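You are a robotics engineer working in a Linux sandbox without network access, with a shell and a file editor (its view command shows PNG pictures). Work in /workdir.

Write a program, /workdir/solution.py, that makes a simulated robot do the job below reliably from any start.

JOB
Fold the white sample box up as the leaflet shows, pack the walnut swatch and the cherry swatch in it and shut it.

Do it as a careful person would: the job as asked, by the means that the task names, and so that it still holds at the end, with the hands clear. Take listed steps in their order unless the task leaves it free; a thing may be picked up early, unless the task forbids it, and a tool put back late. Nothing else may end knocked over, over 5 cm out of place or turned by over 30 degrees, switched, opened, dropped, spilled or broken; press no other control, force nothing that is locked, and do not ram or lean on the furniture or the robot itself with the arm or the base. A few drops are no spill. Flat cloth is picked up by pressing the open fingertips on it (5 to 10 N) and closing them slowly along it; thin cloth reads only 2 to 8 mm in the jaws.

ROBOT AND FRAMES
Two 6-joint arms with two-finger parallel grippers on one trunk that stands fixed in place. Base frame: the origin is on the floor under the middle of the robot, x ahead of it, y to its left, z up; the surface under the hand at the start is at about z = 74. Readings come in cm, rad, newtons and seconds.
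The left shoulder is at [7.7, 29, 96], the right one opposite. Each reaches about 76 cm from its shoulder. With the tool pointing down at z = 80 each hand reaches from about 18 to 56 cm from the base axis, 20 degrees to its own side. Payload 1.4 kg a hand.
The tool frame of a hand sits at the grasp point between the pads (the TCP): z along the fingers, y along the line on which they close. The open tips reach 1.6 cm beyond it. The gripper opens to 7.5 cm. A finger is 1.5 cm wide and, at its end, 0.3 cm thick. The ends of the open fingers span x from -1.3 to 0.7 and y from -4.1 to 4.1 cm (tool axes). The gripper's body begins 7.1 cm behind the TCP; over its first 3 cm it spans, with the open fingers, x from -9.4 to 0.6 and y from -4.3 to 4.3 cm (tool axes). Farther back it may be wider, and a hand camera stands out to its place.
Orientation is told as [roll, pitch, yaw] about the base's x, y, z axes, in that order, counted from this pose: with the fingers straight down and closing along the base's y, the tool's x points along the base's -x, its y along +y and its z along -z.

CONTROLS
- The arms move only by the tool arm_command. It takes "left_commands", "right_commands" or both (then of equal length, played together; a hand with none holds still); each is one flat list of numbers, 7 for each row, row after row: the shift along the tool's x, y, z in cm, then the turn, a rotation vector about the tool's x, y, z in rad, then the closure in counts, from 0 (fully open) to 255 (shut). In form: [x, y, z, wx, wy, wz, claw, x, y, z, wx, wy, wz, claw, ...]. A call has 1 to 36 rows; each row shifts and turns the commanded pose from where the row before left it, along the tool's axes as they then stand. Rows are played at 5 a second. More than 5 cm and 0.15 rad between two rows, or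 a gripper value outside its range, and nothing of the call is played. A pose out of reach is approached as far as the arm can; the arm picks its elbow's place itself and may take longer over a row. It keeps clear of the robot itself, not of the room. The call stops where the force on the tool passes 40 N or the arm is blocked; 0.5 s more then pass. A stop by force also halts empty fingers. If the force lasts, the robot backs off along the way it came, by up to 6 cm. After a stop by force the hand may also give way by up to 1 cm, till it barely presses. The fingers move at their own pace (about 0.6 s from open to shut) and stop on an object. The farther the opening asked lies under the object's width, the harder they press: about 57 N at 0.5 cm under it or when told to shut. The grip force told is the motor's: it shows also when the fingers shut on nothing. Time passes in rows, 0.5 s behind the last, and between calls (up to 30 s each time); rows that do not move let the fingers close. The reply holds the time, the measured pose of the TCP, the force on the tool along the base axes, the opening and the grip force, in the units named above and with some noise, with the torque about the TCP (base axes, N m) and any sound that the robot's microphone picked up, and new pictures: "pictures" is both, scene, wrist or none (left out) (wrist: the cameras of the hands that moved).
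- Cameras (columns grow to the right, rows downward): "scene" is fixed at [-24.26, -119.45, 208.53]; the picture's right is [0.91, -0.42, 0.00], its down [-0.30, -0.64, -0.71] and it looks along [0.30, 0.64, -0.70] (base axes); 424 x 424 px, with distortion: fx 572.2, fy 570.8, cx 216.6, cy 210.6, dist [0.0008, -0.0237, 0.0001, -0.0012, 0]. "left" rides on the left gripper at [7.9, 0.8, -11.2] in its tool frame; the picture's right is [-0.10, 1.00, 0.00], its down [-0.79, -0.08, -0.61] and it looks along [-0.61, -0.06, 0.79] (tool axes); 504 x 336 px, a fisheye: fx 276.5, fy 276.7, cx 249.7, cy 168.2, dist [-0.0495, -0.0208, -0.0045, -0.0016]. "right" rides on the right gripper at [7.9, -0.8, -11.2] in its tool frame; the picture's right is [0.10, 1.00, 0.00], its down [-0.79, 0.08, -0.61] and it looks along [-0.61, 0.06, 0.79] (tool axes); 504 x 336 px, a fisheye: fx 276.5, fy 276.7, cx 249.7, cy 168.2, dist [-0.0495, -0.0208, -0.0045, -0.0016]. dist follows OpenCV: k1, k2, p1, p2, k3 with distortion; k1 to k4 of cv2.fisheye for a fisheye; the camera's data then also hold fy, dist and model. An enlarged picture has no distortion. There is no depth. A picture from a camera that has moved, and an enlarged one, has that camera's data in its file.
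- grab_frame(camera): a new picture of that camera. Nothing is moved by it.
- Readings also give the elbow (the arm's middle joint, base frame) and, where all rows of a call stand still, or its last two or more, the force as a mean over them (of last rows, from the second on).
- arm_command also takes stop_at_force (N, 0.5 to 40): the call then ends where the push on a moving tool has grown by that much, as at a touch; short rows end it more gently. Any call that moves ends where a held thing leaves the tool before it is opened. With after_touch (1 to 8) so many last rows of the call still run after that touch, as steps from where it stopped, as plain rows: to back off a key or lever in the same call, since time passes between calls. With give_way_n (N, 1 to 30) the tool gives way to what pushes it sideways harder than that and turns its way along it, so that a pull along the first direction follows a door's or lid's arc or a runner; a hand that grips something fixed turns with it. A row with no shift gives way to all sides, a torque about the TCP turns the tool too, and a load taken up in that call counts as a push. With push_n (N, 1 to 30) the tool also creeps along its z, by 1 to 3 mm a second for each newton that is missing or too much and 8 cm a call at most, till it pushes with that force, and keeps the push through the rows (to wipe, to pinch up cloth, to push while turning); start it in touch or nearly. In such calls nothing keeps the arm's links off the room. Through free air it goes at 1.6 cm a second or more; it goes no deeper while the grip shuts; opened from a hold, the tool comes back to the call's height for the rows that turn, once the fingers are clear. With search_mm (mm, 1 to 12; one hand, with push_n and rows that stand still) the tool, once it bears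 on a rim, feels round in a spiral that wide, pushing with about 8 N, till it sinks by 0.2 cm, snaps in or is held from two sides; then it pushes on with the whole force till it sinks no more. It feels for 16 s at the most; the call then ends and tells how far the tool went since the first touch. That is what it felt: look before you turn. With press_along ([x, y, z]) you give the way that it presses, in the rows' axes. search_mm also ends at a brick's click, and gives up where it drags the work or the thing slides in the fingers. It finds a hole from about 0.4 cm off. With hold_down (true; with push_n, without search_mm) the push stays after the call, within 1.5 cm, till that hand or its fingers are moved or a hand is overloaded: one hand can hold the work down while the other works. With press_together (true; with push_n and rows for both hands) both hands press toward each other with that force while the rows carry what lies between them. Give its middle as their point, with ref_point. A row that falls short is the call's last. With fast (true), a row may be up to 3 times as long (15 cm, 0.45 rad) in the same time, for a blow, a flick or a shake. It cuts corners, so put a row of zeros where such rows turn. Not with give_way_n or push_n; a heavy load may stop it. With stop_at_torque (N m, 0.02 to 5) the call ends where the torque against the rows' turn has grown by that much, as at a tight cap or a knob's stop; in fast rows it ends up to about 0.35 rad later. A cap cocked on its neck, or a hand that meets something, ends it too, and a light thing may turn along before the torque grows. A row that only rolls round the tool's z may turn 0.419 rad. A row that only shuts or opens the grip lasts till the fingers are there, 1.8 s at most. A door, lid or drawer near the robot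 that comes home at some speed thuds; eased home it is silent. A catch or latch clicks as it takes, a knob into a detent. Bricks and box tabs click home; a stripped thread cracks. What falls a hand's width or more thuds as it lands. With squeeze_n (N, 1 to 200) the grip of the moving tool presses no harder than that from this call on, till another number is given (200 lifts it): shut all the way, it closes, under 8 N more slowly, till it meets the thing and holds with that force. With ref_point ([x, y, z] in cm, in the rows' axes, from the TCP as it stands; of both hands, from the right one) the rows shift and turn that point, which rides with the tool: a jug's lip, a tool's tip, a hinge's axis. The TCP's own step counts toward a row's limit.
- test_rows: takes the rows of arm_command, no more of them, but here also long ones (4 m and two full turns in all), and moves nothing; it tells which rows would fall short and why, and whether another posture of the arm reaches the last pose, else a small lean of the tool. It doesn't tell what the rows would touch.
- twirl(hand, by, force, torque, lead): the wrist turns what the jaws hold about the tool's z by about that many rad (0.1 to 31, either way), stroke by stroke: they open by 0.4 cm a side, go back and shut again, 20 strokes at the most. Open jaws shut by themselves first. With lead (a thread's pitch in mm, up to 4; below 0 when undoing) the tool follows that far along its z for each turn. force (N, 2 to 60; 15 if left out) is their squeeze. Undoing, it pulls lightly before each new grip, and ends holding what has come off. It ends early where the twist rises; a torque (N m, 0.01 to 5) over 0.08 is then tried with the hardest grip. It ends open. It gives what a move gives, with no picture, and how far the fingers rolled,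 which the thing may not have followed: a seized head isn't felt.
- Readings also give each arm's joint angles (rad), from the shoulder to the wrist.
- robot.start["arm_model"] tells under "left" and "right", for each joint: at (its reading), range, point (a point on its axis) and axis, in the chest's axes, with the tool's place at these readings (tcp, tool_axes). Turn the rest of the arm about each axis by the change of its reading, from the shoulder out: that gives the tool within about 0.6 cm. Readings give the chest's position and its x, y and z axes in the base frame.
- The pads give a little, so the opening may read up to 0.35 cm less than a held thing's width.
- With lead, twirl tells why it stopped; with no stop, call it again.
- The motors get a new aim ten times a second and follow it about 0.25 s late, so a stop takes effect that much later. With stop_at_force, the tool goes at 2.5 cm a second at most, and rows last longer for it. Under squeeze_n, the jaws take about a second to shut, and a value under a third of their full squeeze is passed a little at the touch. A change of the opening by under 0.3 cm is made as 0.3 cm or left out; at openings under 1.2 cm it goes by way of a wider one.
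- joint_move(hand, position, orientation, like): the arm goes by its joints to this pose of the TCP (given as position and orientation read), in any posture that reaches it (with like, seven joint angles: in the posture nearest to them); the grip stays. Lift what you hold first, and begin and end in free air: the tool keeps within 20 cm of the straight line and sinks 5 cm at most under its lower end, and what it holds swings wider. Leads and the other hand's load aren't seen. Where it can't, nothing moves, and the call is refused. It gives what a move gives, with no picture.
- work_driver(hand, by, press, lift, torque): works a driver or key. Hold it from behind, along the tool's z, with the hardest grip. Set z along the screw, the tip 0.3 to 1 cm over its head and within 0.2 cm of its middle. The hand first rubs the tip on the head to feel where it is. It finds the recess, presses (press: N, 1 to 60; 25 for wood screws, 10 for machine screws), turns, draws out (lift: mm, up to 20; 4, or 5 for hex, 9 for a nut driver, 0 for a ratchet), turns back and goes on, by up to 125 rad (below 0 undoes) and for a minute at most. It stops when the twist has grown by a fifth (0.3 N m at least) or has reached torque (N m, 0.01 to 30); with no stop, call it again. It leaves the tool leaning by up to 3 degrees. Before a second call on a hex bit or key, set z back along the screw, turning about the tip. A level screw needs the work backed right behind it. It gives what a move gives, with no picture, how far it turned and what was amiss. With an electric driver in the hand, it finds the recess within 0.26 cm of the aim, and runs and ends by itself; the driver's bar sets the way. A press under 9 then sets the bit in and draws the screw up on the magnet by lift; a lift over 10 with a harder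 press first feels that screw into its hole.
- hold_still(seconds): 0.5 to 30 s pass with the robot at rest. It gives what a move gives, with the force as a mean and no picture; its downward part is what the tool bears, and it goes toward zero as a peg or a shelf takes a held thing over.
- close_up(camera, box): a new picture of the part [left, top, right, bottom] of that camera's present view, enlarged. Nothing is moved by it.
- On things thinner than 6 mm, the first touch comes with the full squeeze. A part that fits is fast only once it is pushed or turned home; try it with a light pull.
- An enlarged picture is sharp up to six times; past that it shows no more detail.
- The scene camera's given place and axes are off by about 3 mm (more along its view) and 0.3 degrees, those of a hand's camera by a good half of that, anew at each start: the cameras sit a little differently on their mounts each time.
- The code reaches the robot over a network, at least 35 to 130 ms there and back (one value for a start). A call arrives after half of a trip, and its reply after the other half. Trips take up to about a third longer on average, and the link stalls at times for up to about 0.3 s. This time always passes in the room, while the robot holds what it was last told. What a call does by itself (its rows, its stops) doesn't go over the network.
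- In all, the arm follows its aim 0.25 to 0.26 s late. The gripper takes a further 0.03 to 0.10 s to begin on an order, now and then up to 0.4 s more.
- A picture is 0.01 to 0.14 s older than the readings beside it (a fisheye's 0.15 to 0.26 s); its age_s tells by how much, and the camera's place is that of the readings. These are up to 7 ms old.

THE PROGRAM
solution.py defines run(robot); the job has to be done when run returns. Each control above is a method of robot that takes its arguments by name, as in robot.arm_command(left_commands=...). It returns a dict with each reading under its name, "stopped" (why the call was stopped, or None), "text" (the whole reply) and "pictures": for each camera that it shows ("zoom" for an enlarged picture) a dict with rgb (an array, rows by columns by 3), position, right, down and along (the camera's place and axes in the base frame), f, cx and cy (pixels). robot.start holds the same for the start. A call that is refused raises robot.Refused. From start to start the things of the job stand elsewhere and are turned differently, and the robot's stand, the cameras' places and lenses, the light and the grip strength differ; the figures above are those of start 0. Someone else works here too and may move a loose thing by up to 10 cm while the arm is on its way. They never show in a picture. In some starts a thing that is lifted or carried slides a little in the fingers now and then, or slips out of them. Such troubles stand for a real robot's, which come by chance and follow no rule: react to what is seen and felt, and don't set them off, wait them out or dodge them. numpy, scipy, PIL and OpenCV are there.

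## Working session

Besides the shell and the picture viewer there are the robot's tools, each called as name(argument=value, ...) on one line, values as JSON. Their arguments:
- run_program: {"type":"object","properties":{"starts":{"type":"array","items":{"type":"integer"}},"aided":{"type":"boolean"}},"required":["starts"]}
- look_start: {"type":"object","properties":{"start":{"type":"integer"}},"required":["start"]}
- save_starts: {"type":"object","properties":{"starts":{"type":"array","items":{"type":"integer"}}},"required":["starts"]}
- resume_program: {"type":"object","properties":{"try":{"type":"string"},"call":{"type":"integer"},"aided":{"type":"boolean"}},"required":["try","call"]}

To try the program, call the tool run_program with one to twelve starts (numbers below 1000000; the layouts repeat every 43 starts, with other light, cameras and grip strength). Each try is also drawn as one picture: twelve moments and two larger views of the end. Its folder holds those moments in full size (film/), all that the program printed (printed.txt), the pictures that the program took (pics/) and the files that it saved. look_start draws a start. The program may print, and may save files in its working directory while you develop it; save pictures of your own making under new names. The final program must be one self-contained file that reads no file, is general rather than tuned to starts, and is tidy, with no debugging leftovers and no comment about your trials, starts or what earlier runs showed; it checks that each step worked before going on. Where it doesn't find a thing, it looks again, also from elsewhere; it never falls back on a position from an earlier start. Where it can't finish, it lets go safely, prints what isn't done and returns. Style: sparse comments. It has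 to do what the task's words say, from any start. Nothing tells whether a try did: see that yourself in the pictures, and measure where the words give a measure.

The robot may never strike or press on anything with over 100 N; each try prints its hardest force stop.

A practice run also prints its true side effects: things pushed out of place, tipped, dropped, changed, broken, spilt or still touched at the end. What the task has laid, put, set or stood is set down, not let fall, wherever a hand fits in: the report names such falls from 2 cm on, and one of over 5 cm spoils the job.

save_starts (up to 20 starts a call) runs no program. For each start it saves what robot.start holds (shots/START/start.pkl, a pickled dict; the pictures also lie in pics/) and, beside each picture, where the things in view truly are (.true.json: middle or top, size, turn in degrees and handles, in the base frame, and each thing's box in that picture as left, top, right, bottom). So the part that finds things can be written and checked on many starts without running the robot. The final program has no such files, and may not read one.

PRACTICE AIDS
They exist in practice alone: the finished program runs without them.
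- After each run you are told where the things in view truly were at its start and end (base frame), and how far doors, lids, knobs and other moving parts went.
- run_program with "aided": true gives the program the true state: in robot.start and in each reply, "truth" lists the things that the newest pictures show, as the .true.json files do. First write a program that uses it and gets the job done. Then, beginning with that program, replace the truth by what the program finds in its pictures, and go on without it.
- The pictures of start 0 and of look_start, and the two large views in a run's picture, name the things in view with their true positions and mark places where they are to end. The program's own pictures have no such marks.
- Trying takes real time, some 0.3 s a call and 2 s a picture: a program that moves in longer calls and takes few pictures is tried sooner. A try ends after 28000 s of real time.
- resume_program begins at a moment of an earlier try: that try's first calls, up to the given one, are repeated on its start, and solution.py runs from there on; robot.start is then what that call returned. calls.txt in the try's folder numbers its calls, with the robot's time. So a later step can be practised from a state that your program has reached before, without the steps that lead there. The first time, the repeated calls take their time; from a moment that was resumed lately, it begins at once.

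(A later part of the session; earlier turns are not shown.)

```bash
cd /workdir; kill 9002; cat src/40_cell.py src/50_plan.py
```

```text
# Moving and looking

PLATFORM = np.array([3.65, 0, 82.15]), np.array([13.65, 45, 4.35])
TABLE = 74.0


class Cell:
    """The robot with what it knows of the table."""

    def __init__(self, robot):
        self.robot, self.reply = robot, robot.start
        self.arms = {hand: Arm(robot.start, hand) for hand in HANDS}
        self.box = Tracker(TABLE)
        self.things, self.swatches, self.top, self.view = {}, [], None, None
        self.clicks = 0
        self.random = np.random.default_rng(0)

    @property
    def table(self):
        return self.box.x[2]

    def inland(self, points):
        """How far points lie within the table's edges; under the robot these cannot be seen."""
        start, _, _, out = self.top
        return (dot(start, out) - np.maximum(points[..., :2], [20, -np.inf]) @ out.T).min(-1)

    def other(self, arm):
        return self.arms['right' if arm.hand == 'left' else 'left']

    def take(self, reply):
        self.reply = reply
        self.clicks += sum(line.count('click') for line in reply['text'].splitlines() if line.startswith('heard'))
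        for arm in self.arms.values():
            arm.read(reply)

    def rows(self, arm, path, pace):
        """Rows, with the aim after each, for a path of (joint angles, opening or None)."""
        rows, aim, (p, R), claw = [], arm.aim, arm.aim_pose, arm.claw
        for goal, width in path:
            goal, start, first = goal - arm.offset, aim, claw
            last = claw if width is None else 255 * np.clip(1 - width / OPEN, 0, 1)
            ends = [arm.fk(start + f * (goal - start))[:2] for f in np.linspace(0, 1, 5)]
            length = max(max(norm(b[0] - a[0]) / pace, norm(rvec(a[1].T @ b[1])) / min(0.13, pace / 20))
                         for a, b in zip(ends, ends[1:]))
            n = max(1, int(np.ceil(4 * length)))
            for f in np.arange(1, n + 1) / n:
                aim, claw = start + f * (goal - start), first + f * (last - first)
                to, To = arm.fk(aim)[:2]
                rows.append(([*R.T @ (to - p), *rvec(R.T @ To), round(claw)], aim, (to, To)))
                p, R = to, To
        return rows

    def play(self, paths, pace=4.0, wait=0, **options):
        """Move the arms along their paths together; False if the robot stopped on the way."""
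        rows = {arm: self.rows(arm, path, pace) for arm, path in paths.items()}
        n = max(map(len, rows.values())) + wait
        for r in rows.values():
            r += [([0] * 6 + r[-1][0][6:], *r[-1][1:])] * (n - len(r))
        for i in range(0, n, 36):
            commands = {a.hand + '_commands': [float(x) for row in r[i:i + 36] for x in row[0]] for a, r in rows.items()}
            self.take(self.robot.arm_command(**commands, **options))
            short = 'out of reach' in self.reply['text']
            for arm, r in rows.items():
                row, arm.aim, arm.aim_pose = r[i:i + 36][-1]
                arm.claw = row[6]
                if self.reply['stopped'] or short:
                    arm.aim, arm.aim_pose, arm.adrift = arm.reading, read_pose(self.reply, arm.hand), True
            if self.reply['stopped'] or short:
                return False
        return True

    def resume(self, arm):
        """After a stop the commanded pose is not known exactly; a joint move in free air sets it anew."""
        p, R = arm.aim_pose
        angles = Rotation.from_matrix(R @ down()).as_euler('xyz')
        with suppress(self.robot.Refused):
            self.take(self.robot.joint_move(hand=arm.hand, position=p.tolist(), orientation=angles.tolist(),
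                                            like=list(self.reply[arm.hand + '_joint angles'])))
            arm.adrift = False

    def grip(self, arm, width, wait=2, **options):
        return self.play({arm: [(arm.aim + arm.offset, width)]}, wait=wait, **options)

    def room(self, arm, q, width=None, other=None):
        """Clearance of an arm from the robot itself and from the things that stay where they are."""
        balls = arm.balls(q, width)
        gaps = [block_gap(balls, *block) for block in (PLATFORM, *self.things.values())]
        return np.min(gaps + ([] if other is None else [ball_gap(balls, other)]), 0) - 0.5

    def other_balls(self, arm):
        other = self.other(arm)
        return np.vstack([other.balls(other.q), other.balls(other.aim + other.offset)])

    def route(self, arm, goal, width, caution):
        """A path in joint space whose clearance grows away from its ends by caution cm a rad, or None."""
        shape, other, start = self.box.shape(), self.other_balls(arm), arm.aim + arm.offset

        def gap(q):
            balls = np.vstack([arm.balls(q, w) for w in {round(arm.width), round(width)}])
            return min(self.room(arm, q, max(width, arm.width), other) + 1, shape.gap(balls),
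                       (balls[:, 2] - balls[:, 3]).min() - self.table)

        ends = [(q, gap(q) - 0.2, min(arm.margin(q) - 0.001, 0.05)) for q in (start, goal)]

        def slack(q):
            if arm.margin(q) < min(m for _, _, m in ends):
                return -1
            return gap(q) - min(2.0, *(g + caution * norm(q - end) for end, g, _ in ends))

        def free(a, b):
            length, gone = norm((b - a) * [55, 55, 45, 28, 24, 12]) + 1e-6, 0
            while gone < length:
                s = slack(a + (b - a) * gone / length)
                if s < 0:
                    return False
                gone += max(0.7, s + 0.7)
            return slack(b) >= 0

        def raised(q, height):
            p, R = arm.fk(q)[:2]
            return arm.ik(p + height * Z, R)

        if free(start, goal):
            return [goal]
        trees = [[(start, None)], [(goal, None)]]
        seeds = [(k, raised(q, h)) for h in (4, 8, 14) for k, q in enumerate((start, goal))]
        for i in range(250):
            k, q = seeds[i] if i < len(seeds) else (i % 2, None)
            if q is None:
                q = start + self.random.random() * (goal - start) + self.random.normal(0, 0.15 + i / 600, 6)
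            near = min(trees[k], key=lambda n: norm(n[0] - q))
            if not free(near[0], q):
                continue
            trees[k].append((q, near))
            across = min(trees[1 - k], key=lambda n: norm(n[0] - q))
            if free(q, across[0]):
                halves = [[], []]
                for half, node in ((halves[k], trees[k][-1]), (halves[1 - k], across)):
                    while node:
                        half.append(node[0])
                        node = node[1]
                path, short = halves[0][::-1] + halves[1], []
                while len(path) > 1:
                    j = next(j for j in range(len(path) - 1, 0, -1) if j == 1 or free(path[0], path[j]))
                    path = path[j:]
                    short.append(path[0])
                return short
        return None

    def travel(self, arm, goal, width=None, wait=1):
        for caution in (4, 1.5, 0):
            if path := self.route(arm, goal, arm.width if width is None else width, caution):
                break
        else:
            raise Trouble(f'no free way for the {arm.hand} arm')
        if not self.play({arm: [(q, width) for q in path]}, wait=wait):
            raise Trouble(f'the {arm.hand} arm was stopped on its way')
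        if arm.adrift:
            self.resume(arm)

    def settle(self, arm, q, within=0.2):
        """Work off what joint friction leaves of a move in free air."""
        goal = arm.fk(q)
        for _ in range(4):
            if norm(arm.where() - goal[0] - goal[1] @ TIP) < within:
                return
            self.play({arm: [(arm.aim + arm.offset + q - arm.q, None)]}, wait=1)

    def snap(self, arm):
        other = self.other(arm)
        picture = self.robot.close_up(camera=arm.hand, box=[20, 0, 484, 335])['pictures']['zoom']
        view = View(picture, other.balls(other.q)[len(HAND):])
        p, R = read_pose(self.reply, arm.hand)
        view.arm, view.q, view.mount = arm, arm.q - arm.offset, (R.T @ (view.eye - p), R.T @ view.M)
        self.box.place(view, self.box.x)
        return view

    def adopt(self, box):
        self.box = box
        for arm in self.arms.values():
            own = box.x[box.own(arm)]
            arm.offset = own[:6] + own[6:12]


# Planning

BARE, FAIR, GOOD, AMPLE = 0.1, 0.45, 0.9, 1.5  # merits of a plan, about its least clearance
OUTLINE = [0, 12, 24, 27, 32, 35, 36, 38, 41, 42, 44, 49]
RIM = np.flatnonzero(~EDGE_JOINED)[::3]
FEET = [('base', u, v) for u in (-8, 8) for v in (-7, 7)] + [('lid', u, v) for u in (-6, 6) for v in (15, 25)]


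def card_room(steps, shapes, touched):
    """Clearance of the hand from the table and from the raised panels; its fingers may meet the touched ones."""
    balls = hand_at(steps.tcp, steps.R, steps.width)
    room = (balls[..., 2] - balls[..., 3] - shapes[0].t[0, 2])[..., HAND[:, 2] < -2].min((1, 2)) * 2
    for k, shape in shapes.items():
        here, flat = balls[:, k % balls.shape[1]], shape.flat()
        room = np.minimum(room, np.minimum(shape.gap(here[:, ~FINGERS], flat),
                                           shape.gap(here[:, FINGERS], flat + list(touched)) + 0.5))
    return room


def apart(worker, helpers, firm):
    """Gap between a working arm and each helping one; a rough pass leaves the likeliest for a fine one."""
    rough = ball_gap(helpers[0][:, OUTLINE], worker[0, 1::3][:, OUTLINE].reshape(-1, 4))
    near, gaps = np.argsort(-np.minimum(rough - 1.5, firm) - 0.01 * rough)[:20], np.full(len(rough), -1.0)
    gaps[near] = np.min([ball_gap(b[near], a[::-2].reshape(-1, 4)) for a, b in zip(worker, helpers)], 0) - 0.8
    return gaps


class Task:
    """The ways of doing one stroke. stroke(shape, *option) gives its steps and the creases' angles at each.

    The other hand does the helper's task meanwhile, and comes nearest at that task's step numbered nearest.
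    """

    def __init__(self, shape, stroke, options, touched=(), liking=lambda *option: 0, helper=None, nearest=0):
        self.stroke, self.options, self.helper, self.nearest = stroke, list(options), helper, nearest
        strokes = [stroke(shape, *option) for option in self.options]
        shapes = {k: shape.folded(folds) for k, (_, folds) in enumerate(strokes[0]) if folds is not None}
        self.steps = Step(*(np.array([[step[i] for step, _ in s] for s in strokes], float) for i in range(6)))
        self.room = card_room(self.steps, shapes, touched)
        self.liking = np.array([liking(*option) for option in self.options], float)
        if helper:
            room = card_room(Step(*(a[:, :1] for a in helper.steps)), shapes, ())
            helper.room = np.minimum(helper.room, room)

    def way(self, shape, option):
        return [step for step, _ in self.stroke(shape, *option)]


Plan = namedtuple('Plan', 'merit arm option help')


class Planner(Cell):

    def rate(self, arm, task, R=np.eye(3), t=ZERO):
        """The ways that this arm can take, their merits, and its balls as they stand and as they are commanded."""
        good = np.flatnonzero(task.room > 0)
        steps = Step(*(a[good] for a in task.steps)).moved(R, t)
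        q, aim = arm.solve(steps)
        merit = np.minimum(task.room[good], 10 * np.minimum(arm.margin(q), arm.margin(aim)).min(1) - 0.3)
        good, q, aim, width, merit = (a[merit > 0] for a in (good, q, aim, steps.width, merit))
        (p, R), (to, To) = arm.fk(q)[:2], arm.fk(aim)[:2]
        twist = np.arccos(np.minimum((np.sum(R * To, (2, 3)) - 1) / 2, 1))
        strain = np.maximum(norm(to - p, axis=2) / 11.5, twist / 0.35)
        balls = np.stack([arm.balls(q, width), arm.balls(aim, width)])
        room = [8 * (1 - strain), block_gap(balls, *PLATFORM).min(0) - 0.5]
        room += [block_gap(balls[0], *block) - 0.3 for block in self.things.values()]
        return good, np.minimum(np.min(room, (0, 2), initial=AMPLE), merit), balls

    def plan(self, task, R=np.eye(3), t=ZERO, least=0, enough=np.inf):
        """The best way to do a task, were the box first moved by (R, t)."""
        best, score, helper = Plan(-1, None, None, None), -np.inf, task.helper
        for arm in self.arms.values():
            good, merit, balls = self.rate(arm, task, R, t)
            if helper and merit.max(initial=0) > least:
                ways, firm, bodies = self.rate(self.other(arm), helper, R, t)
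                if not len(ways):
                    continue
            for i in np.argsort(-worth(merit, task.liking[good]))[:16]:
                value, liking, option = merit[i], task.liking[good[i]], None
                if value > least and worth(value, liking) > score and helper:
                    both = np.minimum(firm, apart(balls[:, i], bodies[:, :, helper.nearest], firm))
                    j = np.argmax(worth(both, helper.liking[ways]))
                    value, option = min(value, both[j]), helper.options[ways[j]]
                if value > least and worth(value, liking) > score:
                    best, score = Plan(value, arm, task.options[good[i]], option), worth(value, liking)
                if best.merit > enough:
                    return best
        return best

    def stands(self, shape, R, t):
        """Room that the box would have on the table, were it moved by (R, t)."""
        feet = np.array([shape.at(*foot) for foot in FEET if foot[0] in shape.flat()]) @ R.T + t
        rim = with_radii(shape.edge(RIM, 0 * RIM)[0] @ R.T + t, 0)
        return min(self.inland(feet).min(), *(block_gap(rim, *block) for block in (PLATFORM, *self.things.values())))

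    def ease(self, tasks, least, R=np.eye(3), t=ZERO, enough=GOOD):
        """The merit of the hardest of these tasks, or 0 if it is below least."""
        for task in tasks:
            enough = min(enough, self.plan(task, R, t, least, enough).merit)
            if enough < least:
                return 0
        return enough

    def best_move(self, lines):
        """A small shift and turn of the box that brings the first line of tasks well within reach, and more if it can."""
        shape, (*_, yaw), best, score = self.box.shape(), self.box.pose, None, -np.inf
        centre, least = shape.t[0], min(self.stands(shape, np.eye(3), ZERO) - 0.3, 0.8)
        bonus = 0.5 * (len(lines) > 1)
        turns = (np.arange(-45, 76, 15) - yaw + 180) % 360 - 180 if 'lid' in shape.flat() else [0]
        moves = [(np.array([x, y, centre[2]]) - centre, angle)
                 for x, y, angle in product(np.arange(25, 50, 2.), np.arange(-22, 23, 4.), turns)]
        for cost, way, angle in sorted(((norm(w) / 25 + abs(a) / 50, w, a) for w, a in moves), key=lambda m: m[0]):
            if bonus - cost < score:
                break
            if all(self.stands(shape, *motion(centre, f * way, f * angle)) > room
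                   for f, room in ((1, 1.5), (0.75, least), (0.5, least), (0.25, least))):
                R, t = motion(centre, way, angle)
                if merit := self.ease(lines[0], max(BARE, GOOD + (score + cost - bonus) / 2.5), R, t):
                    value = 2.5 * (merit - GOOD) - cost + 0.5 * any(self.ease(line, 0.7, R, t, 0.7) for line in lines[1:])
                    if value > score:
                        best, score = (way, angle), value
        if best is None:
            raise Trouble('there is no place for the box where both hands reach it')
        return best


def worth(merit, liking):
    return merit + liking + 3 * np.minimum(merit - 0.6, 0)


def motion(centre, way, angle):
    R = turn(Z, angle)
    return R, centre + way - R @ centre
```

```bash
cd /workdir; cat src/60_strokes.py src/65_tasks.py src/70_hands.py
```

```text
# Strokes: each gives a list of (step, creases' angles there)

MOMENT = 17.0  # N cm that it takes to bend a long crease
WALL = 4.72
LENGTH = {'side': WALL, 'inner': 4.34, 'tuck': 3.87, 'wing': 3.9}
PRESSING = {True: ((146, 9, 254), (152, 13, 259), (158, 17, 263), (164, 21, 267), (168, 25, 268)),
            False: ((152, 6, 239), (163, 7, 248), (172, 9, 257), (175, 12, 260))}  # angle, force, its direction


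class Across:
    """A hand set across a crease of the base, its inner finger towards the base."""
    INNER, OUTER = -1, 1

    def __init__(self, shape, name, along, body, pitch):
        i = NAMES.index(name)
        R, t = shape.R[PARENT[i]], shape.t[PARENT[i]]
        self.origin = R @ (CREASE[i] + along * np.abs(HINGE[i])) + t
        self.out, self.axis, self.up = R @ WAY[i], R @ HINGE[i], R[:, 2]
        yaw = bearing(self.axis * body)
        self.R = down(yaw, pitch, yaw)
        self.spread = np.sign(self.out @ self.R[:, 1]) * V / 2
        self.tip = lowest(self.R)

    def ray(self, degrees):
        return np.cos(rad(degrees)) * self.out + np.sin(rad(degrees)) * self.up

    def on(self, r, degrees, off=CARD / 2):
        """A point on the outer face of the flap."""
        return self.origin + r * self.ray(degrees) + off * self.ray(degrees - 90)

    def step(self, finger, at, width, roll=0, force=ZERO, torque=ZERO):
        return Step(at, turn(self.axis, roll) @ self.R, self.tip + finger * width * self.spread, width, force, torque)


def nip(shape, name, along, body, pitch):
    """One finger pins the crease while the other grips the flat flap's edge, and the hand rolls."""
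    hand, length = Across(shape, name, along, body, pitch), LENGTH[name.split()[-1]]
    at, width = hand.on(-0.6, 0, -CARD), length + 1.5
    steps = [hand.step(hand.INNER, at + height * Z, width, -2.5) for height in (2.5, 0.7, 0)]
    steps.append(hand.step(hand.INNER, at, width, -2.5, -26 * Z, -4 * width * hand.axis))
    for roll in np.linspace(6, 37, 5):
        steps.append(hand.step(hand.INNER, at, length + 0.4, roll, -22 * Z, MOMENT * hand.axis))
    steps += [hand.step(hand.INNER, at, width + 0.3, 30, -8 * Z), hand.step(hand.INNER, at + 0.5 * Z, OPEN, 15),
              hand.step(hand.INNER, at + 4 * Z, OPEN, 0)]
    return [(step, {}) for step in steps]


def sweep(shape, name, limit, along, body, pitch, leans):
    """The outer finger's pad carries a slightly raised flap up and over, and presses it down."""
    hand, first, kind = Across(shape, name, along, body, pitch), shape.angle(name), name.split()[-1]
    length, moment = LENGTH[kind], MOMENT * (1 if kind == 'side' else 0.75)
    depth = np.clip(length * np.sin(rad(first)) - 0.2, 0.6, 1.4)

    def posture(degrees):
        return np.interp(degrees, [30, 80], [5, 3]), -np.interp(degrees, [30, 110], leans)

    def carrying(degrees, load, away=0.0):
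        width, roll = posture(degrees)
        if degrees < 90 + roll:
            at, r = hand.on(length, degrees) - depth * hand.ray(90 + roll), length
        else:
            at, r = hand.on(length - 1.3, degrees), length - 1.3
        grip = np.interp(degrees, [25, 65], [4, 0]) * (load > 0)
        force = load * moment / r * hand.ray(degrees + 90) - grip * hand.ray(degrees)
        return hand.step(hand.OUTER, at + away * hand.out, width, roll, force), {name: degrees}

    before, after = carrying(first, 0, 1.2), carrying(min(65, 0.45 * limit), 0, 0.6)
    steps = [(before[0].raised(2.5), before[1]), before, carrying(first, 0, -0.2), carrying(first, 0.2)]
    top = min(limit, 141)
    steps += [carrying(first + f * (top - first), min(1, 0.4 + 3 * f)) for f in np.linspace(0, 1, 10)[1:]]
    for degrees, press, way in PRESSING[kind == 'side']:
        if degrees <= limit:
            steps.append((hand.step(hand.OUTER, hand.on(length - 1.0, degrees), *posture(degrees), press * hand.ray(way)),
                          {name: degrees}))
    return steps + [carrying(top - 1, 0.3), carrying(top - 36, 0.3), after, (after[0].raised(4), after[1])]


def press(shape, spot, force, width, yaw, lean, towards):
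    """The fingertips hold the card down; the directions are counted from the box's u."""
    own = bearing(shape.R[0, :, 0])
    R = down(own + yaw, lean, own + towards)
    return [(Step(shape.at(*spot, CARD), R, lowest(R), width, -force * Z), {})]


def drag(shape, way, angle, spot, force, width, yaw, pitch):
    """The fingertips press on the card and take it along."""
    first, centre = press(shape, spot, force, width, yaw, pitch, yaw)[0][0], shape.t[0]
    steps = [first.moved(*motion(centre, f * way, f * angle))
             for f in np.linspace(0, 1, 2 + int(max(norm(way) / 4, abs(angle) / 10)))]
    return [(first, {})] + [(step._replace(force=step.force + 0.4 * force * unit(step.at - before.at)), None)
                            for before, step in zip(steps, steps[1:])]


def gaze(shape, target, distance, yaw, lean):
    """The hand's camera looks at a point, past the fingers."""
    return [(Step(target, down(yaw, lean, yaw), np.array([6, 0, distance - 11.2])), {})]


def fold_ear(shape, name, body, lean):
    """One fingertip sweeps an ear round to its side wall. The hand turns so that no slanted flank of the finger
    meets the ear's top edge, which would push the wall over instead. Last it sets the wall upright again."""
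    i = NAMES.index(name)
    side, first = NAMES[PARENT[i]], min(shape.angle(name), 0)
    way, inwards = shape.R[0] @ WAY[i], -shape.R[0] @ WAY[PARENT[i]]
    origin, sense = shape.at('base', CREASE[PARENT[i], 0], CREASE[i, 1], 1.4), cross(way, inwards)[2]
    slant = WALL * np.cos(rad(min(shape.angle(side), 88)))

    def finger(degrees, off, push=0.0, r=4.3):
        ray, ahead = (np.cos(a) * way + np.sin(a) * inwards for a in rad([degrees, degrees + 90]))
        turned = np.interp(degrees, [-45, 0, 90, 165], [-10, 25, 55, 90] if body > 0 else [0, 40, 45, 0])
        width = np.interp(degrees, [0, 90], [6.5, 3.5])
        R = down(bearing(body * way) + sense * turned, lean, bearing(-way))
        step = Step(origin + r * ray - off * ahead, R, TIP - sense * body * width / 2 * V, width, push * ahead)
        return step, {name: degrees, side: 86}

    def wall(outside, height, push=0.0):
        R, at = down(bearing(body * way), lean, bearing(-way)), origin - 2 * way - outside * inwards + height * Z
        return Step(at, R, TIP - sense * body * 2.5 * V, 5.0, push * inwards), {name: 90, side: 86}

    before, after = finger(first, slant + 1.6), finger(125, 1.2)
    steps = [finger(degrees, 0.5, 1.7) for degrees in (first * 0.7 + 10, 30 + first / 3, 60, 95, 125, 152)]
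    steps += [finger(175, 0.5, 2.0, 3.9), finger(150, 0.8), after, (after[0].raised(5), after[1])]
    steps += [wall(2.2, 5), wall(2.2, 2), wall(0.1, 2, 2.0), wall(1.5, 2), wall(1.5, 5.5)]
    return [(before[0].raised(5), before[1]), before, *steps]


def on_inner(shape, along, front, top, inner, inset):
    """A point on the outer face of the inner wall, the way into that face, and the creases' angles."""
    folds = {'front': front, 'top': top, 'inner': inner}
    folded = shape.folded(folds)
    return folded.at('inner', along, -17.88 + inset, 0), folded.axes('inner')[:, 2], folds


def raise_front(shape, along, body, pitch):
    """The outer pad carries the front flap up, stands it against the ears and bends its top over."""
    hand, lean, width = Across(shape, 'front', along, body, pitch), 25, 4.5
    first = np.array([shape.angle(name) for name in ('front', 'top', 'inner')])
    depth = np.clip((on_inner(shape, along, *first, 0)[0][2] - shape.t[0, 2]) / np.cos(rad(lean)), 0.3, 1.3)

    def carrying(angles, push, grip=0.0, away=0.0):
        at, into, folds = on_inner(shape, along, *angles, 0 if sum(angles) < 90 - lean else 1.2)
        chord = unit(at - hand.origin)
        if sum(angles) < 90 - lean:
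            at, into = at - depth * hand.ray(90 - lean), cross(hand.axis, chord)
        return hand.step(hand.OUTER, at + away * hand.out, width, -lean, push * into - grip * chord), folds

    before, after, bent = carrying(first, 0, away=1.2), carrying((48, 38, first[2]), 0, away=0.6), first[1:] + [7, 11]
    steps = [(before[0].raised(2.5), before[1]), before, carrying(first, 0, away=-0.2)]
    steps += [carrying((first[0] + f * (90 - first[0]), *bent), 2.4, grip)
              for f, grip in ((0.08, 2.5), (0.2, 2), (0.35, 1), (0.55, 0), (0.78, 0), (1, 0))]
    steps += [carrying((94, top, first[2] + 20), 5.5) for top in (25, 50, 72)]
    return steps + [carrying((80, 50, bent[1]), 1.5), carrying((62, 40, first[2]), 0.5), after, (after[0].raised(3), after[1])]


def roll_front(shape, along, body, pitch):
    """The inner finger rolls the flap over the ears and down; the outer one follows and backs the front wall."""
    hand = Across(shape, 'front', along, body, pitch)
    first = [shape.angle(name) for name in ('front', 'top', 'inner')]

    def rolling(front, top, inner, push, off, width=6.0, lean=15, back=0.0):
        at, into, folds = on_inner(shape, along, front, top, inner, 1.2)
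        return hand.step(hand.INNER, at - off * into, width, -lean, push * into - back * hand.out), folds

    before = rolling(*first, 0, 1.6)
    steps = [(before[0].raised(3), before[1]), before, rolling(70, first[1] + 5, first[2] + 3, 1.5, 0.3)]
    steps += [rolling(*s) for s in ((88, 48, 22, 3, 0.2), (94, 60, 29, 5, 0.1, 5.5), (93, 74, 33, 5.5, 0, 4.6, 15, 2),
                                    (93, 86, 37, 6, 0, 4.2, 12, 5), (93, 90, 50, 6, 0, 3.6, 8, 7))]
    folds = {'front': 90, 'top': 90, 'inner': 70}
    low = [hand.step(hand.OUTER, hand.on(r, 90), width, -lean, -press * Z - 2 * hand.out)
           for r, width, lean, press in ((1.4, 3.7, 3, 9), (0.2, 3.7, 0, 12), (0.3, 3.7, 0, 0))]
    shut = hand.step(0, hand.on(0.4, 90, -0.4), 1.0)
    return steps + [(step, folds) for step in (*low, shut, shut._replace(width=3.5), shut._replace(width=3.5).raised(6))]


def lock_front(shape, along, body, pitch):
    """A light pinch works the tabs down into their slots, and a push on the wall's top drives them home."""
    hand = Across(shape, 'front', along, body, pitch)
    pinch = [hand.step(0, hand.on(r, 90, -0.4), width, 0, -push * Z)
             for r, width, push in ((7, 3.5, 0), (1.3, 3.5, 0), (1.3, 1, 0), (1.3, 1, 14), (1.3, 3.5, 0), (7, 3.5, 0))]
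    drive = [hand.step(0, hand.on(r, 90, -0.55), 0.0, 0, -push * Z)
             for r, push in ((6.5, 0), (5.65, 0), (4.95, 5), (4.95, 12), (4.95, 20), (4.95, 28), (4.95, 0), (8.5, 0))]
    return [(step, {}) for step in pinch + drive]


def on_lid(shape, along, lid, back=None):
    """The blank with its lid swung to an angle, the back wall leading, and the creases' angles."""
    back = min(max(lid - 9, lid * 0.6), 90) if back is None else back
    folds = {'back': back, 'lid': lid - back}
    return shape.folded(folds), folds


def lift_lid(shape, wing, body, lean):
    """A light pinch on a wing, which pivots between the pads, lifts the lid off the table."""
    v = shape.R[0, :, 1]

    def carrying(degrees, push=0.0, width=0.0, away=0.0):
        folded, folds = on_lid(shape, 0, degrees)
        R = down(bearing(body * v), np.interp(degrees, [20, 58], [0, lean]), bearing(v))
        at = folded.at(wing, np.sign(CREASE[NAMES.index(wing), 0]) * 11.0, 20.5) - away * R[:, 2]
        return Step(at, R, TIP, width, push * folded.axes('lid')[:, 2]), folds

    steps = [carrying(0, 0, 3.5, 4), carrying(0, 0, 3.5), carrying(0)]
    steps += [carrying(degrees, min(degrees / 25, 1.3)) for degrees in (10, 26, 42, 58)]
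    return steps + [carrying(42, 0.5), carrying(26), carrying(26, 0, 3.5), carrying(26, 0, 3.5, 4.5)]


def swing_lid(shape, along, yaw, lean, home):
    """Shut fingers get under the lid's end and swing it up until the back wall stands. On its way home they carry
    it on till the other hand takes it over, and then back the box up from behind."""
    v, first = shape.R[0, :, 1], shape.angle('back') + shape.angle('lid')

    def carrying(degrees, push, away=0.0):
        folded, folds = on_lid(shape, along, degrees, shape.angle('back') if degrees == first else None)
        R = down(bearing(v) + yaw, np.interp(degrees, [50, 110], [lean, 30]), bearing(-v))
        flank = rad(max(degrees, 103 - lean))
        inwards, ahead = -np.cos(flank) * v - np.sin(flank) * Z, np.cos(flank) * Z - np.sin(flank) * v
        deep = np.interp(degrees, [105, 150], [3.3, 7.5])
        at = folded.at('lid', along, 28.2, 0) + deep * inwards - 0.35 * ahead
        return Step(at + away * v, R, TIP, 0.0, push * 12 / (15.3 - deep) * folded.axes('lid')[:, 2]), folds

    before = carrying(first, 0, 3.5)
    steps = [(before[0].raised(5), before[1]), before]
    if not home:
        steps += [carrying(first + f * (102 - first), min(3 * f, 1.2)) for f in np.linspace(0, 1, 7)]
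        after = carrying(36, 0, 4)
        return steps + [carrying(80, 0.5), carrying(55, 0), after, (after[0].raised(5), after[1])]
    steps += [carrying(first + f * (156 - first), min(3 * f, 1.2)) for f in np.linspace(0, 1, 9)]
    last, folds = steps[-1]
    behind = [Step(shape.at('base', along, at, z), last.R, TIP, 0.0) for at, z in ((6, 11), (10.5, 8), (9.8, 3.5), (8.5, 3.5))]
    return steps + [(step, folds) for step in (last.raised(2), *behind)]


def tuck_in(shape, along, body, pitch):
    """The outer pad holds the lid down by its tuck, bends the tuck in over the front wall and lowers it."""
    hand, u = Across(shape, 'front', along, body, pitch), shape.R[0, :, 0]
    lid, first = shape.angle('lid'), shape.angle('tuck')

    def carrying(lid, tuck, moment=0.0, away=0.0, press=0.0):
        folds = {'back': 90, 'lid': lid, 'tuck': tuck}
        folded = shape.folded(folds)
        at = folded.at('tuck', along, 28.13 + 2.6, 0)
        levers = [cross(u, at - folded.at(name, along, CREASE[NAMES.index(name), 1])) for name in ('lid', 'tuck')]
        force = np.linalg.solve([*levers, u], [11, moment, 0]) - press * Z if moment else ZERO
        return hand.step(hand.OUTER, at - away * folded.axes('tuck')[:, 2], OPEN, -14, force), folds

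    steps = [(hand.step(hand.OUTER, shape.at('base', along, v, z), 0.0, -35), {'back': 45, 'lid': 0})
             for v, z in ((-10.5, 7), (-9.6, 2.2), (-8.7, 2.2), (-14, 7), (-13, 13))]
    steps += [carrying(lid, first, away=3), carrying(lid, first, away=1), carrying(lid + 2, first + 2, 2)]
    steps += [carrying(69, first + 6, 3)]
    steps += [carrying(69 + 2 * f, first + 6 + f * (102 - first), 3 + 14 * f) for f in (0.12, 0.3, 0.5, 0.7, 0.88, 1)]
    steps += [carrying(74.5, 107, 17, press=1), carrying(79, 104, 16, press=3)]
    last, folds = steps[-1]
    after = last._replace(at=last.at + 1.5 * hand.out + 0.5 * Z, force=ZERO)
    return steps + [(step, folds) for step in (last._replace(force=-3 * Z), after, after.raised(5))]


def press_lid(shape, along, body, pitch):
    """Shut fingers press the lid down till it lies flush."""
    hand = Across(shape, 'front', along, body, pitch)
    first = min(shape.angle('back') + shape.angle('lid') - 90, 88)

    def top(lid, push=0.0, height=0.0):
        folds = {'back': 90, 'lid': lid}
        return hand.step(0, shape.folded(folds).at('lid', along, 26.3, 0) + height * Z, 0.0, -14, -push * Z), folds

    steps = [top(first, 0, 3), top(first, 0, 0.8)]
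    steps += [top(first + f * (90 - first), push) for f, push in ((0.3, 3), (0.6, 3.5), (0.9, 4), (1, 5), (1, 7), (1, 10))]
    return steps + [top(90), top(90, 0, 5)]


def grasp(pose, floor, above, opening, body, along, lean, towards):
    """The hand comes down on a swatch, with a finger beside each of its long sides."""
    R = down(pose[2] + body, lean, pose[2] + body + towards)
    at = np.array([*pose[:2], floor + 0.35 + opening / 2 * abs(R[2, 1])]) + along * heading(pose[2] + body)
    return [Step(at + 0.9 * R[:, 2] * [1, 1, 0] + height * Z, R, lowest(R), opening) for height in (above, 2.2, 0)]


def carry(shape, swatch, goal, body, flip, along, lean):
    steps = grasp(swatch.pose, swatch.floor, 6.5, 7.2, body, along, *lean) + grasp(*goal, 5.8, flip, along, *lean)
    return [(step, {}) for step in steps]


# Tasks: each stroke with the ways in which it may be done

ALONG = {'inner': (-2.4, -1.2, 0, 1.2, 2.4), 'side': (-5.5, -3, 0, 3, 5.5), 'wing': (19.3, 21, 22.8, 24.5),
         'tuck': (-5.5, -3, 0, 3, 5.5)}
PITCHES = (-28, -14, 0, 14, 28)
FRONT, LID = ['front', 'top', 'inner'], ['back', 'lid', 'tuck']
SIDES, WINGS = ['far side', 'near side'], ['far wing', 'near wing']
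EARS = ['near back ear', 'far back ear', 'near front ear', 'far front ear']


def upright(spot, force, width, yaw, lean, towards):
    return 0.5 * np.cos(rad(lean))


def pressing(shape, spots, force):
    """A hand holds the card down with both fingertips."""
    ways = product(spots, range(0, 360, 30), (-40, *PITCHES))
    return Task(shape, press, [(spot, force, OPEN, yaw, pitch, yaw) for spot, yaw, pitch in ways], liking=upright)


def leaning(shape, spots, force, towards):
    """A hand holds the card down with shut fingers while it leans out of the other one's way."""
    ways = product(spots, [force], [0.0], range(0, 360, 45), (20, 35), (towards - 35, towards, towards + 35))
    return Task(shape, press, ways, liking=upright)


def nipping(shape, name):
    along = ALONG[name.split()[-1]]
    return Task(shape, nip, product([name], along, (1, -1), PITCHES), [name],
                lambda name, at, body, pitch: -abs(pitch) / 40 - abs(at - np.mean(along)) / 50)


def sweeping(shape, name, limit):
    kind, out = name.split()[-1], WAY[NAMES.index(name), 0]
    spots, force = {'side': ([('base', out * u, v) for u in (-5, -1.5) for v in (-6, -3, 0, 3, 6)], 25),
                    'wing': ([('lid', out * u, v) for u in (-5, -1.5) for v in (17, 19.5, 22, 25)], 20),
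                    'tuck': ([('lid', u, v) for u in (-4.5, 0, 4.5) for v in (16, 18)], 20)}[kind]
    ways = product([name], [limit], ALONG[kind], (1, -1), PITCHES, ((0, 0), (12, 12), (12, 32)))
    return Task(shape, sweep, ways, [name], lambda *way: way[5][0] / 40 - abs(way[4]) / 60, pressing(shape, spots, force))


def turning_in(shape, name):
    end, side = WAY[NAMES.index(name), 1], BLANK[name][0]
    ways = [(name, 1, lean) for lean in (5, 15, 24)] + [(name, -1, lean) for lean in (18, 25, 32)]
    return Task(shape, fold_ear, ways, [name, side], lambda name, body, lean: 0.2 * body - abs(lean - 20) / 100,
                pressing(shape, [('base', u, -end * v) for u in (-4, 0, 4) for v in (2, 6, 10)], 16))


def fronting(shape, stroke):
    return Task(shape, stroke, product((-2.2, 0, 2.2), (1, -1), PITCHES), FRONT + EARS[2:],
                lambda along, body, pitch: -abs(pitch) / 60 - abs(along) / 20,
                leaning(shape, [('base', 0, v) for v in (3, 5.5)], 25, -90))


def in_base(shape):
    return leaning(shape, [('base', u, v) for u in (-4, 0, 4) for v in (-2, 1.5)], 14, 90)


def lifting(shape):
    return Task(shape, lift_lid, product(WINGS, (1, -1), (0, 8, 16)), WINGS, helper=in_base(shape))


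def swinging(shape, home):
    helper = in_base(shape)
    if home:
        helper = Task(shape.folded({'back': 90, 'lid': 62}), tuck_in, product((-3, 0, 3), (1, -1), PITCHES), FRONT + LID,
                      lambda along, body, pitch: -abs(pitch) / 40 - abs(along) / 10, nearest=5)
    return Task(shape, swing_lid, product((-3, 0, 3), range(-90, 91, 30), (48, 55), [home]), LID,
                lambda along, yaw, lean, home: lean / 50 - abs(along) / 20, helper)


def locking(shape):
    return Task(shape, lock_front, product((-2.2, 0, 2.2), (1, -1), PITCHES), FRONT + EARS[2:],
                lambda along, body, pitch: -abs(pitch - 10) / 40 - abs(along) / 10)


def closing(shape):
    return Task(shape, press_lid, product((-3, 0, 3), (1, -1), PITCHES), FRONT + LID,
                lambda along, body, pitch: -abs(pitch) / 40 - abs(along) / 10)


def carrying(shape, swatch, goals):
    """Goals are (pose, height of the floor, height of the approach), the best first."""
    leans = [(0, 0), *product((12, 24, 36), [0]), (12, 180), (24, 180), *product((10,), (-90, 90)),
             *product((18,), (-135, -45, 45, 135))]

    def liking(swatch, goal, body, flip, along, lean):
        rank = [goal is other for other in goals].index(True)
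        return -lean[0] / 40 - abs(lean[0] * np.sin(rad(lean[1]))) / 15 - abs(along) / 5 - rank / 20
    return Task(shape, carry, product([swatch], goals, (0, 180), (0, 180), (0, -2.5, 2.5), leans), liking=liking)


# Carrying strokes out

class Hands(Planner):

    def go(self, arm, steps, **options):
        if not self.play({arm: [(arm.solve(step)[1], step.width) for step in steps]}, **options):
            raise Trouble(f'the {arm.hand} arm was stopped')

    def go_shut(self, arm, steps, **options):
        """The fingers squeeze what they hold, whatever the steps' openings."""
        self.go(arm, [step._replace(width=0.0) for step in steps], **options)

    def near(self, arm, step, within=0.2):
        self.go(arm, [step], wait=1)
        self.settle(arm, arm.solve(step)[0], within)

    def reach(self, arm, step, wait=1):
        """Bring a hand to a step through free air; the other hand makes way if it has to."""
        q, other = arm.solve(step)[0], self.other(arm)
        way = np.linspace(arm.q, q, 8)
        if not other.holding and ball_gap(arm.balls(way, step.width), self.other_balls(arm)).min() < 2:
            self.park(other)
        self.travel(arm, q, None if len(arm.load) else step.width, wait)

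    def park(self, arm):
        q = arm.ik(np.array([29, 42 * arm.side, 91.0]), down(0))
        if norm(q - arm.q) > 0.1:
            self.travel(arm, q, wait=0)

    def let_go(self, *arms):
        paths = {}
        for arm in arms:
            if arm.holding:
                step, arm.holding = arm.holding._replace(at=arm.where(arm.holding.point)), None
                paths[arm] = [(arm.solve(step.raised(height))[0], None) for height in (0, 0, 2.5)]
        if paths:
            self.play(paths, pace=3)

    def withdraw(self):
        """Let go of everything where it is, setting a carried thing down first, and lift both hands."""
        for arm in sorted(self.arms.values(), key=lambda arm: -arm.where()[2]):
            here = Step(arm.where(), arm.fk(arm.q)[1], TIP, min(arm.width + 1, OPEN))
            if len(arm.load) and arm.width > 1:
                here = here._replace(at=np.array([*here.at[:2], self.table + 0.3]))
                self.play({arm: [(arm.solve(here)[0], None)]}, pace=1.5, wait=1)
                here = here._replace(at=arm.where())
            arm.holding, arm.load = None, arm.load[:0]
            self.play({arm: [(arm.solve(here)[0], None), (arm.solve(here)[0], here.width)]}, wait=2, squeeze_n=200)
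            if here.at[2] < self.table + 9:
                self.play({arm: [(arm.solve(here.raised(self.table + 10 - here.at[2]))[0], None)]}, pace=2, wait=1)
            if arm.adrift:
                self.resume(arm)

    def follow(self, strokes, gain=0.7, pace=2.5):
        """Take steps one by one, adding to their loads what the last ones turned out to lack."""
        extra = {arm: 0 for arm in strokes}
        for steps in zip(*strokes.values()):
            paths = {arm: [(arm.solve(step)[1] + extra[arm], step.width)] for arm, step in zip(strokes, steps)}
            if not self.play(paths, pace=pace):
                raise Trouble('an arm was stopped')
            for arm, step in zip(strokes, steps):
                lag = step.at - arm.where(step.point)
                self.trace(arm, step, lag)  # DEV
                if step.force[2] < -6 and lag[2] < 0.5:
                    step = step._replace(at=step.at - lag[2] * Z)
                extra[arm] = 0.7 * extra[arm] + gain * (arm.solve(step)[0] - arm.q)
                strain = norm(arm.fk(arm.q + extra[arm])[0] - arm.fk(arm.q)[0])
                extra[arm] *= 4 / max(strain, 4)
```

```bash
cd /workdir; cat src/75_eyes.py src/78_move.py
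```

```text
# Looking

class Swatch:
    def __init__(self, pose, floor, shade):
        self.pose, self.floor, self.shade = pose, floor, shade

    @property
    def block(self):
        return np.array([*self.pose[:2], self.floor + SWATCH[2] / 2]), SWATCH / 2, turn(Z, self.pose[2])


def swatch_border(pose, floor):
    return oblong(*SWATCH[:2])[0] @ turn(Z, pose[2]).T + [*pose[:2], floor]


def evidence(box):
    return box.found - box.missed


def sound(box):
    return box.found > 40 and box.found > 1.3 * box.missed


class Eyes(Hands):
    fresh = False  # nothing has touched the box since it was last seen as a whole

    def look(self, arm, *guesses, reach=13):
        """Fit the box to a new picture from each guess of its creases, and seek it if it is not where it was."""
        self.view = view = self.snap(arm)
        guesses = guesses or [{}]
        box = max((self.box.fitted(view, folds) for folds in guesses), key=evidence)
        if box.found < 2.5 * box.missed and reach:
            self.box.place(view, self.box.x)
            pose, _ = search([view], box_rim(self.box.shape().folded(guesses[0])), paler, self.box.pose, reach, 30, 0.4)
            moved = max((self.box.fitted(view, folds, pose) for folds in guesses), key=evidence)
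            box = moved if sound(moved) and evidence(moved) > max(evidence(box), 0) + 30 else box
        self.trace_look(view, box, guesses)  # DEV
        if sound(box):
            self.adopt(box)
        self.box.place(view, self.box.x)
        return box

    def confirm(self, arm):
        """Check from where a hand is that the box still stands as planned with."""
        before = self.box.pose
        self.box.may_have_moved(0.3, 1)
        box = self.look(arm)
        if norm((self.box.pose - before) * [1, 1, 0.2]) > 2 or box.missed > max(box.found, 30) and not self.fresh:
            raise Trouble('the box is not where it was')

    def gazes(self, target, distance=27):
        """Bring a camera to one place after the other from which it sees a point; yields its arm."""
        shape, tried = self.box.shape(), []
        ways = product([target], (distance, distance - 5, distance + 5), range(-120, 121, 30), (0, 15, 30, 45))
        task = Task(shape, gaze, ways)
        for _ in range(3):
            choices = []
            for arm in self.arms.values():
                good, merit, _ = self.rate(arm, task)
                for i in good[merit > GOOD]:
                    step, = task.way(shape, task.options[i])
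                    eye = step.tcp + step.R @ [7.9, 0, -11.2]
                    cost = norm(arm.solve(step)[0] - arm.q) + abs(task.options[i][1] - distance) / 10
                    cost += task.options[i][3] / 40 + sum(max(0, 3 - norm(eye - before) / 5) for before in tried)
                    choices.append((cost, arm, step, eye))
            if choices:
                _, arm, step, eye = min(choices, key=lambda choice: choice[0])
                tried.append(eye)
                self.let_go(*self.arms.values())
                self.park(self.other(arm))
                self.reach(arm, step, wait=2)
                yield arm

    def inspect(self, *guesses, arm=None):
        """Find out where the box is and how its creases stand: from where a hand is, else from better places."""
        name = next(iter(guesses[0] if guesses else {}), 'base')
        self.box.expect(guesses[0] if guesses else {}, 6)
        self.box.may_have_moved(0.4, 1.5)
        self.fresh = False
        if arm and (box := self.look(arm, *guesses)).found > max(60, 2.5 * box.missed) and box.spread(name) < 2:
            return
        shape = self.box.shape()
        for arm in self.gazes((shape.at(name, *np.mean(BLANK[name][3][0], 0)) + shape.t[0]) / 2):
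            if sound(self.look(arm, *guesses)):
                self.fresh = True
                return
        raise Trouble('the box cannot be made out')

    def survey(self):
        """Find the blank, the leaflet, the table's edges and the swatches."""
        self.things['leaflet'] = leaflet_block([45, 0, 0], TABLE, 200)
        self.box.put([38, 10, 0], 20, 90)
        views = []
        for x, y, z, yaw, lean in ((30, 26, 104, -12, 38), (35, 14, 96, 70, 8), (33, 22, 97, 20, 25)):
            for arm in sorted(self.arms.values(), key=lambda arm: -arm.side * arm.where()[1]):
                if y < 20:
                    self.park(self.other(arm))
                R = down(arm.side * yaw, lean, arm.side * yaw)
                self.reach(arm, Step(np.array([x, arm.side * y, z]), R, ZERO), wait=2)
                views.append(self.snap(arm))
            fits = []
            for view in (view for view in views if view.arm.hand == 'left'):
                pose, _ = search([view], box_rim(self.box.shape()), paler, self.box.pose, 28, 180, 0.4)
                fits.append(self.box.fitted(view, pose=pose))
            if len(views) > 2 and max(map(evidence, fits)) > 120:
                break
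        else:
            raise Trouble('the blank was not found')
        self.box.put(max(fits, key=evidence).pose, 2, 5)
        for view in views * 2:
            if sound(box := self.box.fitted(view)):
                self.adopt(box)
        for view in views:
            self.box.place(view, self.box.x * ~np.isin(np.arange(len(self.box.x)), self.box.own(view.arm)[6:12]))
        shape = self.box.shape()
        self.top = table_outline(views, shape)
        pose, merit = search(views, leaflet_rim(self.table), paler, np.array([60, 15, 0]), 30, 45, 0.4,
                             lambda places: shape.gap(with_radii(places[:, None] + self.table * Z, 0)) > 2)
        self.things['leaflet'] = leaflet_block(pose, self.table, LEAFLET[0] if merit > 0.3 else 200)
        self.trace_survey(views, pose, merit)  # DEV
        self.find_swatches(views)

    def spot(self, view, pose, reach, floor):
        """The likeliest swatch near a pose in a view, apart from the known ones; None if there is none."""
        def allowed(places):
            apart = [block_gap(with_radii(places[:, None] + s.block[0] * Z, 0), *s.block) > 2 for s in self.swatches]
            return np.all([self.inland(places) > 1, places[:, 0] > 16, *apart], 0)

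        for swatch in self.swatches:
            view.blank_out(*swatch.block)
        pose, _ = search([view], swatch_rim(floor, True), redder, pose, reach, 90, 0.4, allowed)
        pose, merit = search([view], swatch_rim(floor), redder, pose, 1.5, 12, 0.1)
        self.trace_spot(view, pose, merit)  # DEV
        if merit > 0.62:
            points, out = swatch_rim(floor)(view, pose)
            inside = (points - 0.5 * out) @ turn(Z, pose[2]).T + [*pose[:2], 0]
            return Swatch(pose, floor, np.nanmedian(view.colours(inside[None]) @ [1, 0, -1]))

    def note(self, swatch):
        self.swatches.append(swatch)
        self.things[swatch] = swatch.block

    def forget(self, swatch):
        self.swatches.remove(swatch)
        del self.things[swatch]

    def find_swatches(self, views=(), first=()):
        """Look till both swatches are known."""
        def more():
            yield from sorted(views, key=lambda view: view.arm.side)
            for x, y in (*first, (52, -16), (30, -20), (48, 5), (45, -35), (28, 5), (40, 30), (62, -10), (25, -35)):
                arm = next(self.gazes(np.array([x, y, self.table]), 30), None)
                if arm:
                    self.look(arm)
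                    yield self.view

        views_left = more()
        while len(self.swatches) < 2:
            view = next(views_left, None)
            if view is None:
                raise Trouble('a swatch was not found')
            while len(self.swatches) < 2 and (swatch := self.spot(view, np.array([42, -5, 0]), 40, self.table)):
                self.note(swatch)


# Moving the box and the swatches

class Mover(Eyes):

    def hold(self, arm, step):
        self.reach(arm, step.raised(2.5), wait=2)
        self.confirm(arm)
        self.press(arm, step)

    def press(self, arm, step):
        self.near(arm, step.raised(0.7), 0.4)
        arm.holding = step
        self.go(arm, [step.raised(0), step], pace=2)

    def draggers(self, way, angle):
        """For each hand that is needed, the steps that shift the box, and turn it if two hands can."""
        shape = self.box.shape()
        spots = [(name, u, v) for name, v in (('base', -4), ('base', 0), ('base', 4), ('front', -10.5), ('inner', -15.5),
                                              ('lid', 16), ('lid', 23)) for u in (-5, 0, 5) if name in shape.flat()]

        def ways(share, turned, force, width):
            task = Task(shape, drag, product([share * way], [turned], spots, [force], [width], range(-120, 121, 30),
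                                             (-14, 0, 14, 28, 40)))
            for arm in self.arms.values():
                good, merit, balls = self.rate(arm, task)
                merit = np.where(merit > 0.2, merit - 0.3 * (1 + task.steps.R[good, 0, 2, 2]), -1)
                yield [(merit[i], arm, task.way(shape, task.options[good[i]]), balls[1, i])
                       for i in np.argsort(-merit)[:150] if merit[i] > 0]

        for share in (1, 0.6, 0.3) if abs(angle) > 4 else ():
            left, right = ways(share, share * angle, 8, 0.0)
            pairs = [(min(a[0], b[0], 1) + min(span, 30) / 20, a, b) for a, b in product(left, right)
                     if (span := norm(a[2][0].at - b[2][0].at)) > 16]
            for _, a, b in sorted(pairs, key=lambda pair: -pair[0])[:600]:
                if min(map(ball_gap, a[3], b[3])) > 1.5:
                    return {a[1]: a[2], b[1]: b[2]}
        for share in (1, 0.6, 0.3):
            singles = sum(ways(share, 0, 9, 5.0), [])
            if singles:
                _, arm, steps, _ = max(singles, key=lambda way: way[0] - 0.03 * norm(way[2][0].at - shape.at('base', 0, 5)))
                return {arm: steps}
        raise Trouble('the box is out of reach')

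    def slide(self, way, angle):
        """Drag the box; returns a hand that is above it."""
        strokes, centre = self.draggers(way, angle), self.box.shape().t[0]
        for arm, steps in strokes.items():
            if len(strokes) == 1:
                self.park(self.other(arm))
            self.hold(arm, steps[0])
        try:
            self.follow({arm: steps[1:] for arm, steps in strokes.items()}, pace=1)
        finally:
            before = np.array([steps[0].at for steps in strokes.values()])
            after = np.array([arm.where(steps[0].point) for arm, steps in strokes.items()])
            angle = (bearing(after[-1] - after[0]) - bearing(before[-1] - before[0]) + 180) % 360 - 180
            way = after.mean(0) + turn(Z, angle) @ (centre - before.mean(0)) - centre
            self.box.x[[0, 1, 5]] += 0.85 * np.array([*way[:2], rad(angle)])
            self.box.may_have_moved(0.5 + 0.07 * norm(way), 3)
        self.let_go(*strokes)
        return arm

    def relocate(self, lines):
        way, angle = self.best_move(lines)
        goal = self.box.pose + [*way[:2], angle]
        self.trace_move(goal)  # DEV
        for _ in range(8):
            x, y, angle = goal - self.box.pose
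            if np.hypot(x, y) < 1 and abs(angle) < 4:
                break
            self.inspect(arm=self.slide(np.array([x, y, 0]), angle))

    def vacant(self, pose, swatch):
        """Room that a swatch would have on the table."""
        balls = with_radii(swatch_border(pose, self.table), 0)
        return min(self.inland(balls).min(), self.box.shape().gap(balls),
                   *(block_gap(balls, *block) for thing, block in self.things.items() if thing is not swatch))

    def nudge(self, swatch):
        """Drag a swatch that cannot be gripped where it lies to where it can."""
        top = Shape(np.eye(3), np.array([*swatch.pose[:2], swatch.floor + SWATCH[2] - CARD]), np.zeros(len(NAMES)))
        least = min(self.vacant(swatch.pose, swatch) - 0.2, 1.5)
        ways = [7 * heading(degrees) for degrees in range(0, 360, 20)]
        ways = [way for way in ways if all(self.vacant(swatch.pose + f * way, swatch) > least for f in (0.5, 1))]
        task = Task(top, drag, product(ways or [ZERO], [0], [('base', 0, 0)], [7], [2.0], range(-90, 91, 30), (*PITCHES, 40)),
                    liking=lambda way, *rest: -norm((swatch.pose + way)[:2] - [40, -25]) / 3)
        plan = self.plan(task)
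        if not ways or plan.merit < BARE:
            raise Trouble('a swatch is out of reach')
        steps = task.way(top, plan.option)
        self.reach(plan.arm, steps[0].raised(2.5))
        self.press(plan.arm, steps[0])
        self.follow({plan.arm: steps[1:]}, pace=1)
        self.let_go(plan.arm)
        return steps[-1].at[:2]

    def carry(self, swatch, goals):
        """Carry a swatch to the best of the goals (pose, floor, height of the approach); returns where it went."""
        shape = self.box.shape()
        task = carrying(shape, swatch, goals)
        merit, arm, option, _ = self.plan(task)
        if merit < FAIR:
            return self.nudge(swatch)
        self.park(self.other(arm))
        self.reach(arm, task.way(shape, option)[0], wait=2)
        self.look(arm)
        seen = self.spot(self.view, swatch.pose, 4, swatch.floor)
        turned = seen and (seen.pose[2] - swatch.pose[2] + 90) % 180 - 90
        if not seen or norm(seen.pose[:2] - swatch.pose[:2]) > 2.5 or abs(turned) > 12:
            return swatch.pose[:2]
        seen.pose[2] = swatch.pose[2] + turned
        _, over, pick, above, close, put = task.way(shape, (seen, *option[1:]))
        self.near(arm, over)
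        self.go(arm, [pick], pace=2, wait=1)
        self.grip(arm, 0, wait=0, squeeze_n=30)
        if abs(arm.width - SWATCH[1] + 0.15) > 0.45:
            raise Trouble('a swatch was missed')
        middles = seen.block[0] + np.multiply.outer([-4.6, -2.3, 0, 2.3, 4.6], heading(seen.pose[2]))
        arm.load = with_radii((middles - pick.tcp) @ pick.R, SWATCH[2] / 2)
        self.go_shut(arm, [over], pace=2)
        self.reach(arm, above)
        self.go_shut(arm, [close], wait=1)
        self.settle(arm, arm.solve(close)[0])
        self.go_shut(arm, [put._replace(force=-3 * Z)], pace=2, wait=1)
        arm.load = arm.load[:0]
        self.go(arm, [put, put], wait=1, squeeze_n=200)
        self.go(arm, [put.raised(7)], pace=3, wait=2)
        self.look(arm)
        pose, floor, _ = option[1]
        if seen := self.spot(self.view, pose, 3, floor):
            self.note(seen)
        return pose[:2]

    def deliver(self, goals):
        """Carry the swatches, walnut first, as long as goals(swatch) names places for one."""
        for _ in range(12):
            left = [swatch for swatch in self.swatches if goals(swatch)]
            if not left:
                return
            swatch = min(left, key=lambda swatch: swatch.shade)
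            places, place = goals(swatch), swatch.pose[:2]
            self.forget(swatch)
            try:
                place = self.carry(swatch, places)
            except (Trouble, self.robot.Refused) as trouble:
                self.trace_trouble(trouble)  # DEV
                place = next((arm.where()[:2] for arm in self.arms.values() if len(arm.load)), place)
                self.withdraw()
            self.find_swatches(first=[place])
        raise Trouble('a swatch could not be carried')

    def aside(self, swatch):
        """Places that are more out of the box's way than where a swatch lies."""
        edge = swatch_border(swatch.pose, 0)[:, 1].max()
        poses = [np.array([x, y, 0]) for x, y in product(range(30, 55, 2), (-37, -34, -31, -28, -22, -14)) if y < edge - 6]
        poses = sorted((pose for pose in poses if edge > -25 and self.vacant(pose, swatch) > 1.8),
                       key=lambda pose: pose[1] + abs(pose[0] - 50) / 3)
        return [(pose, self.table, 3.5) for pose in poses[:3] + poses[3::len(poses) // 3 + 1]]

    def packed(self, swatch):
        shape = self.box.shape()
        u, v, _ = ((swatch_border(swatch.pose, 0) - shape.t[0]) @ shape.R[0]).T
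        return np.abs(u).max() < 9 and -6.8 < v.min() and v.max() < 8.4

    def inside(self, swatch):
        """The free places in the box for a swatch that is not packed."""
        poses = [np.array([*self.box.shape().at('base', u, 1.0)[:2], self.box.pose[2] + 90]) for u in (3.7, -3.7)]
        other, = (other for other in self.swatches if other is not swatch)
        poses.sort(key=lambda pose: -norm(pose[:2] - other.pose[:2]))
        return [] if self.packed(swatch) else [(pose, self.table + CARD, 7) for pose in poses[:2 - self.packed(other)]]
```

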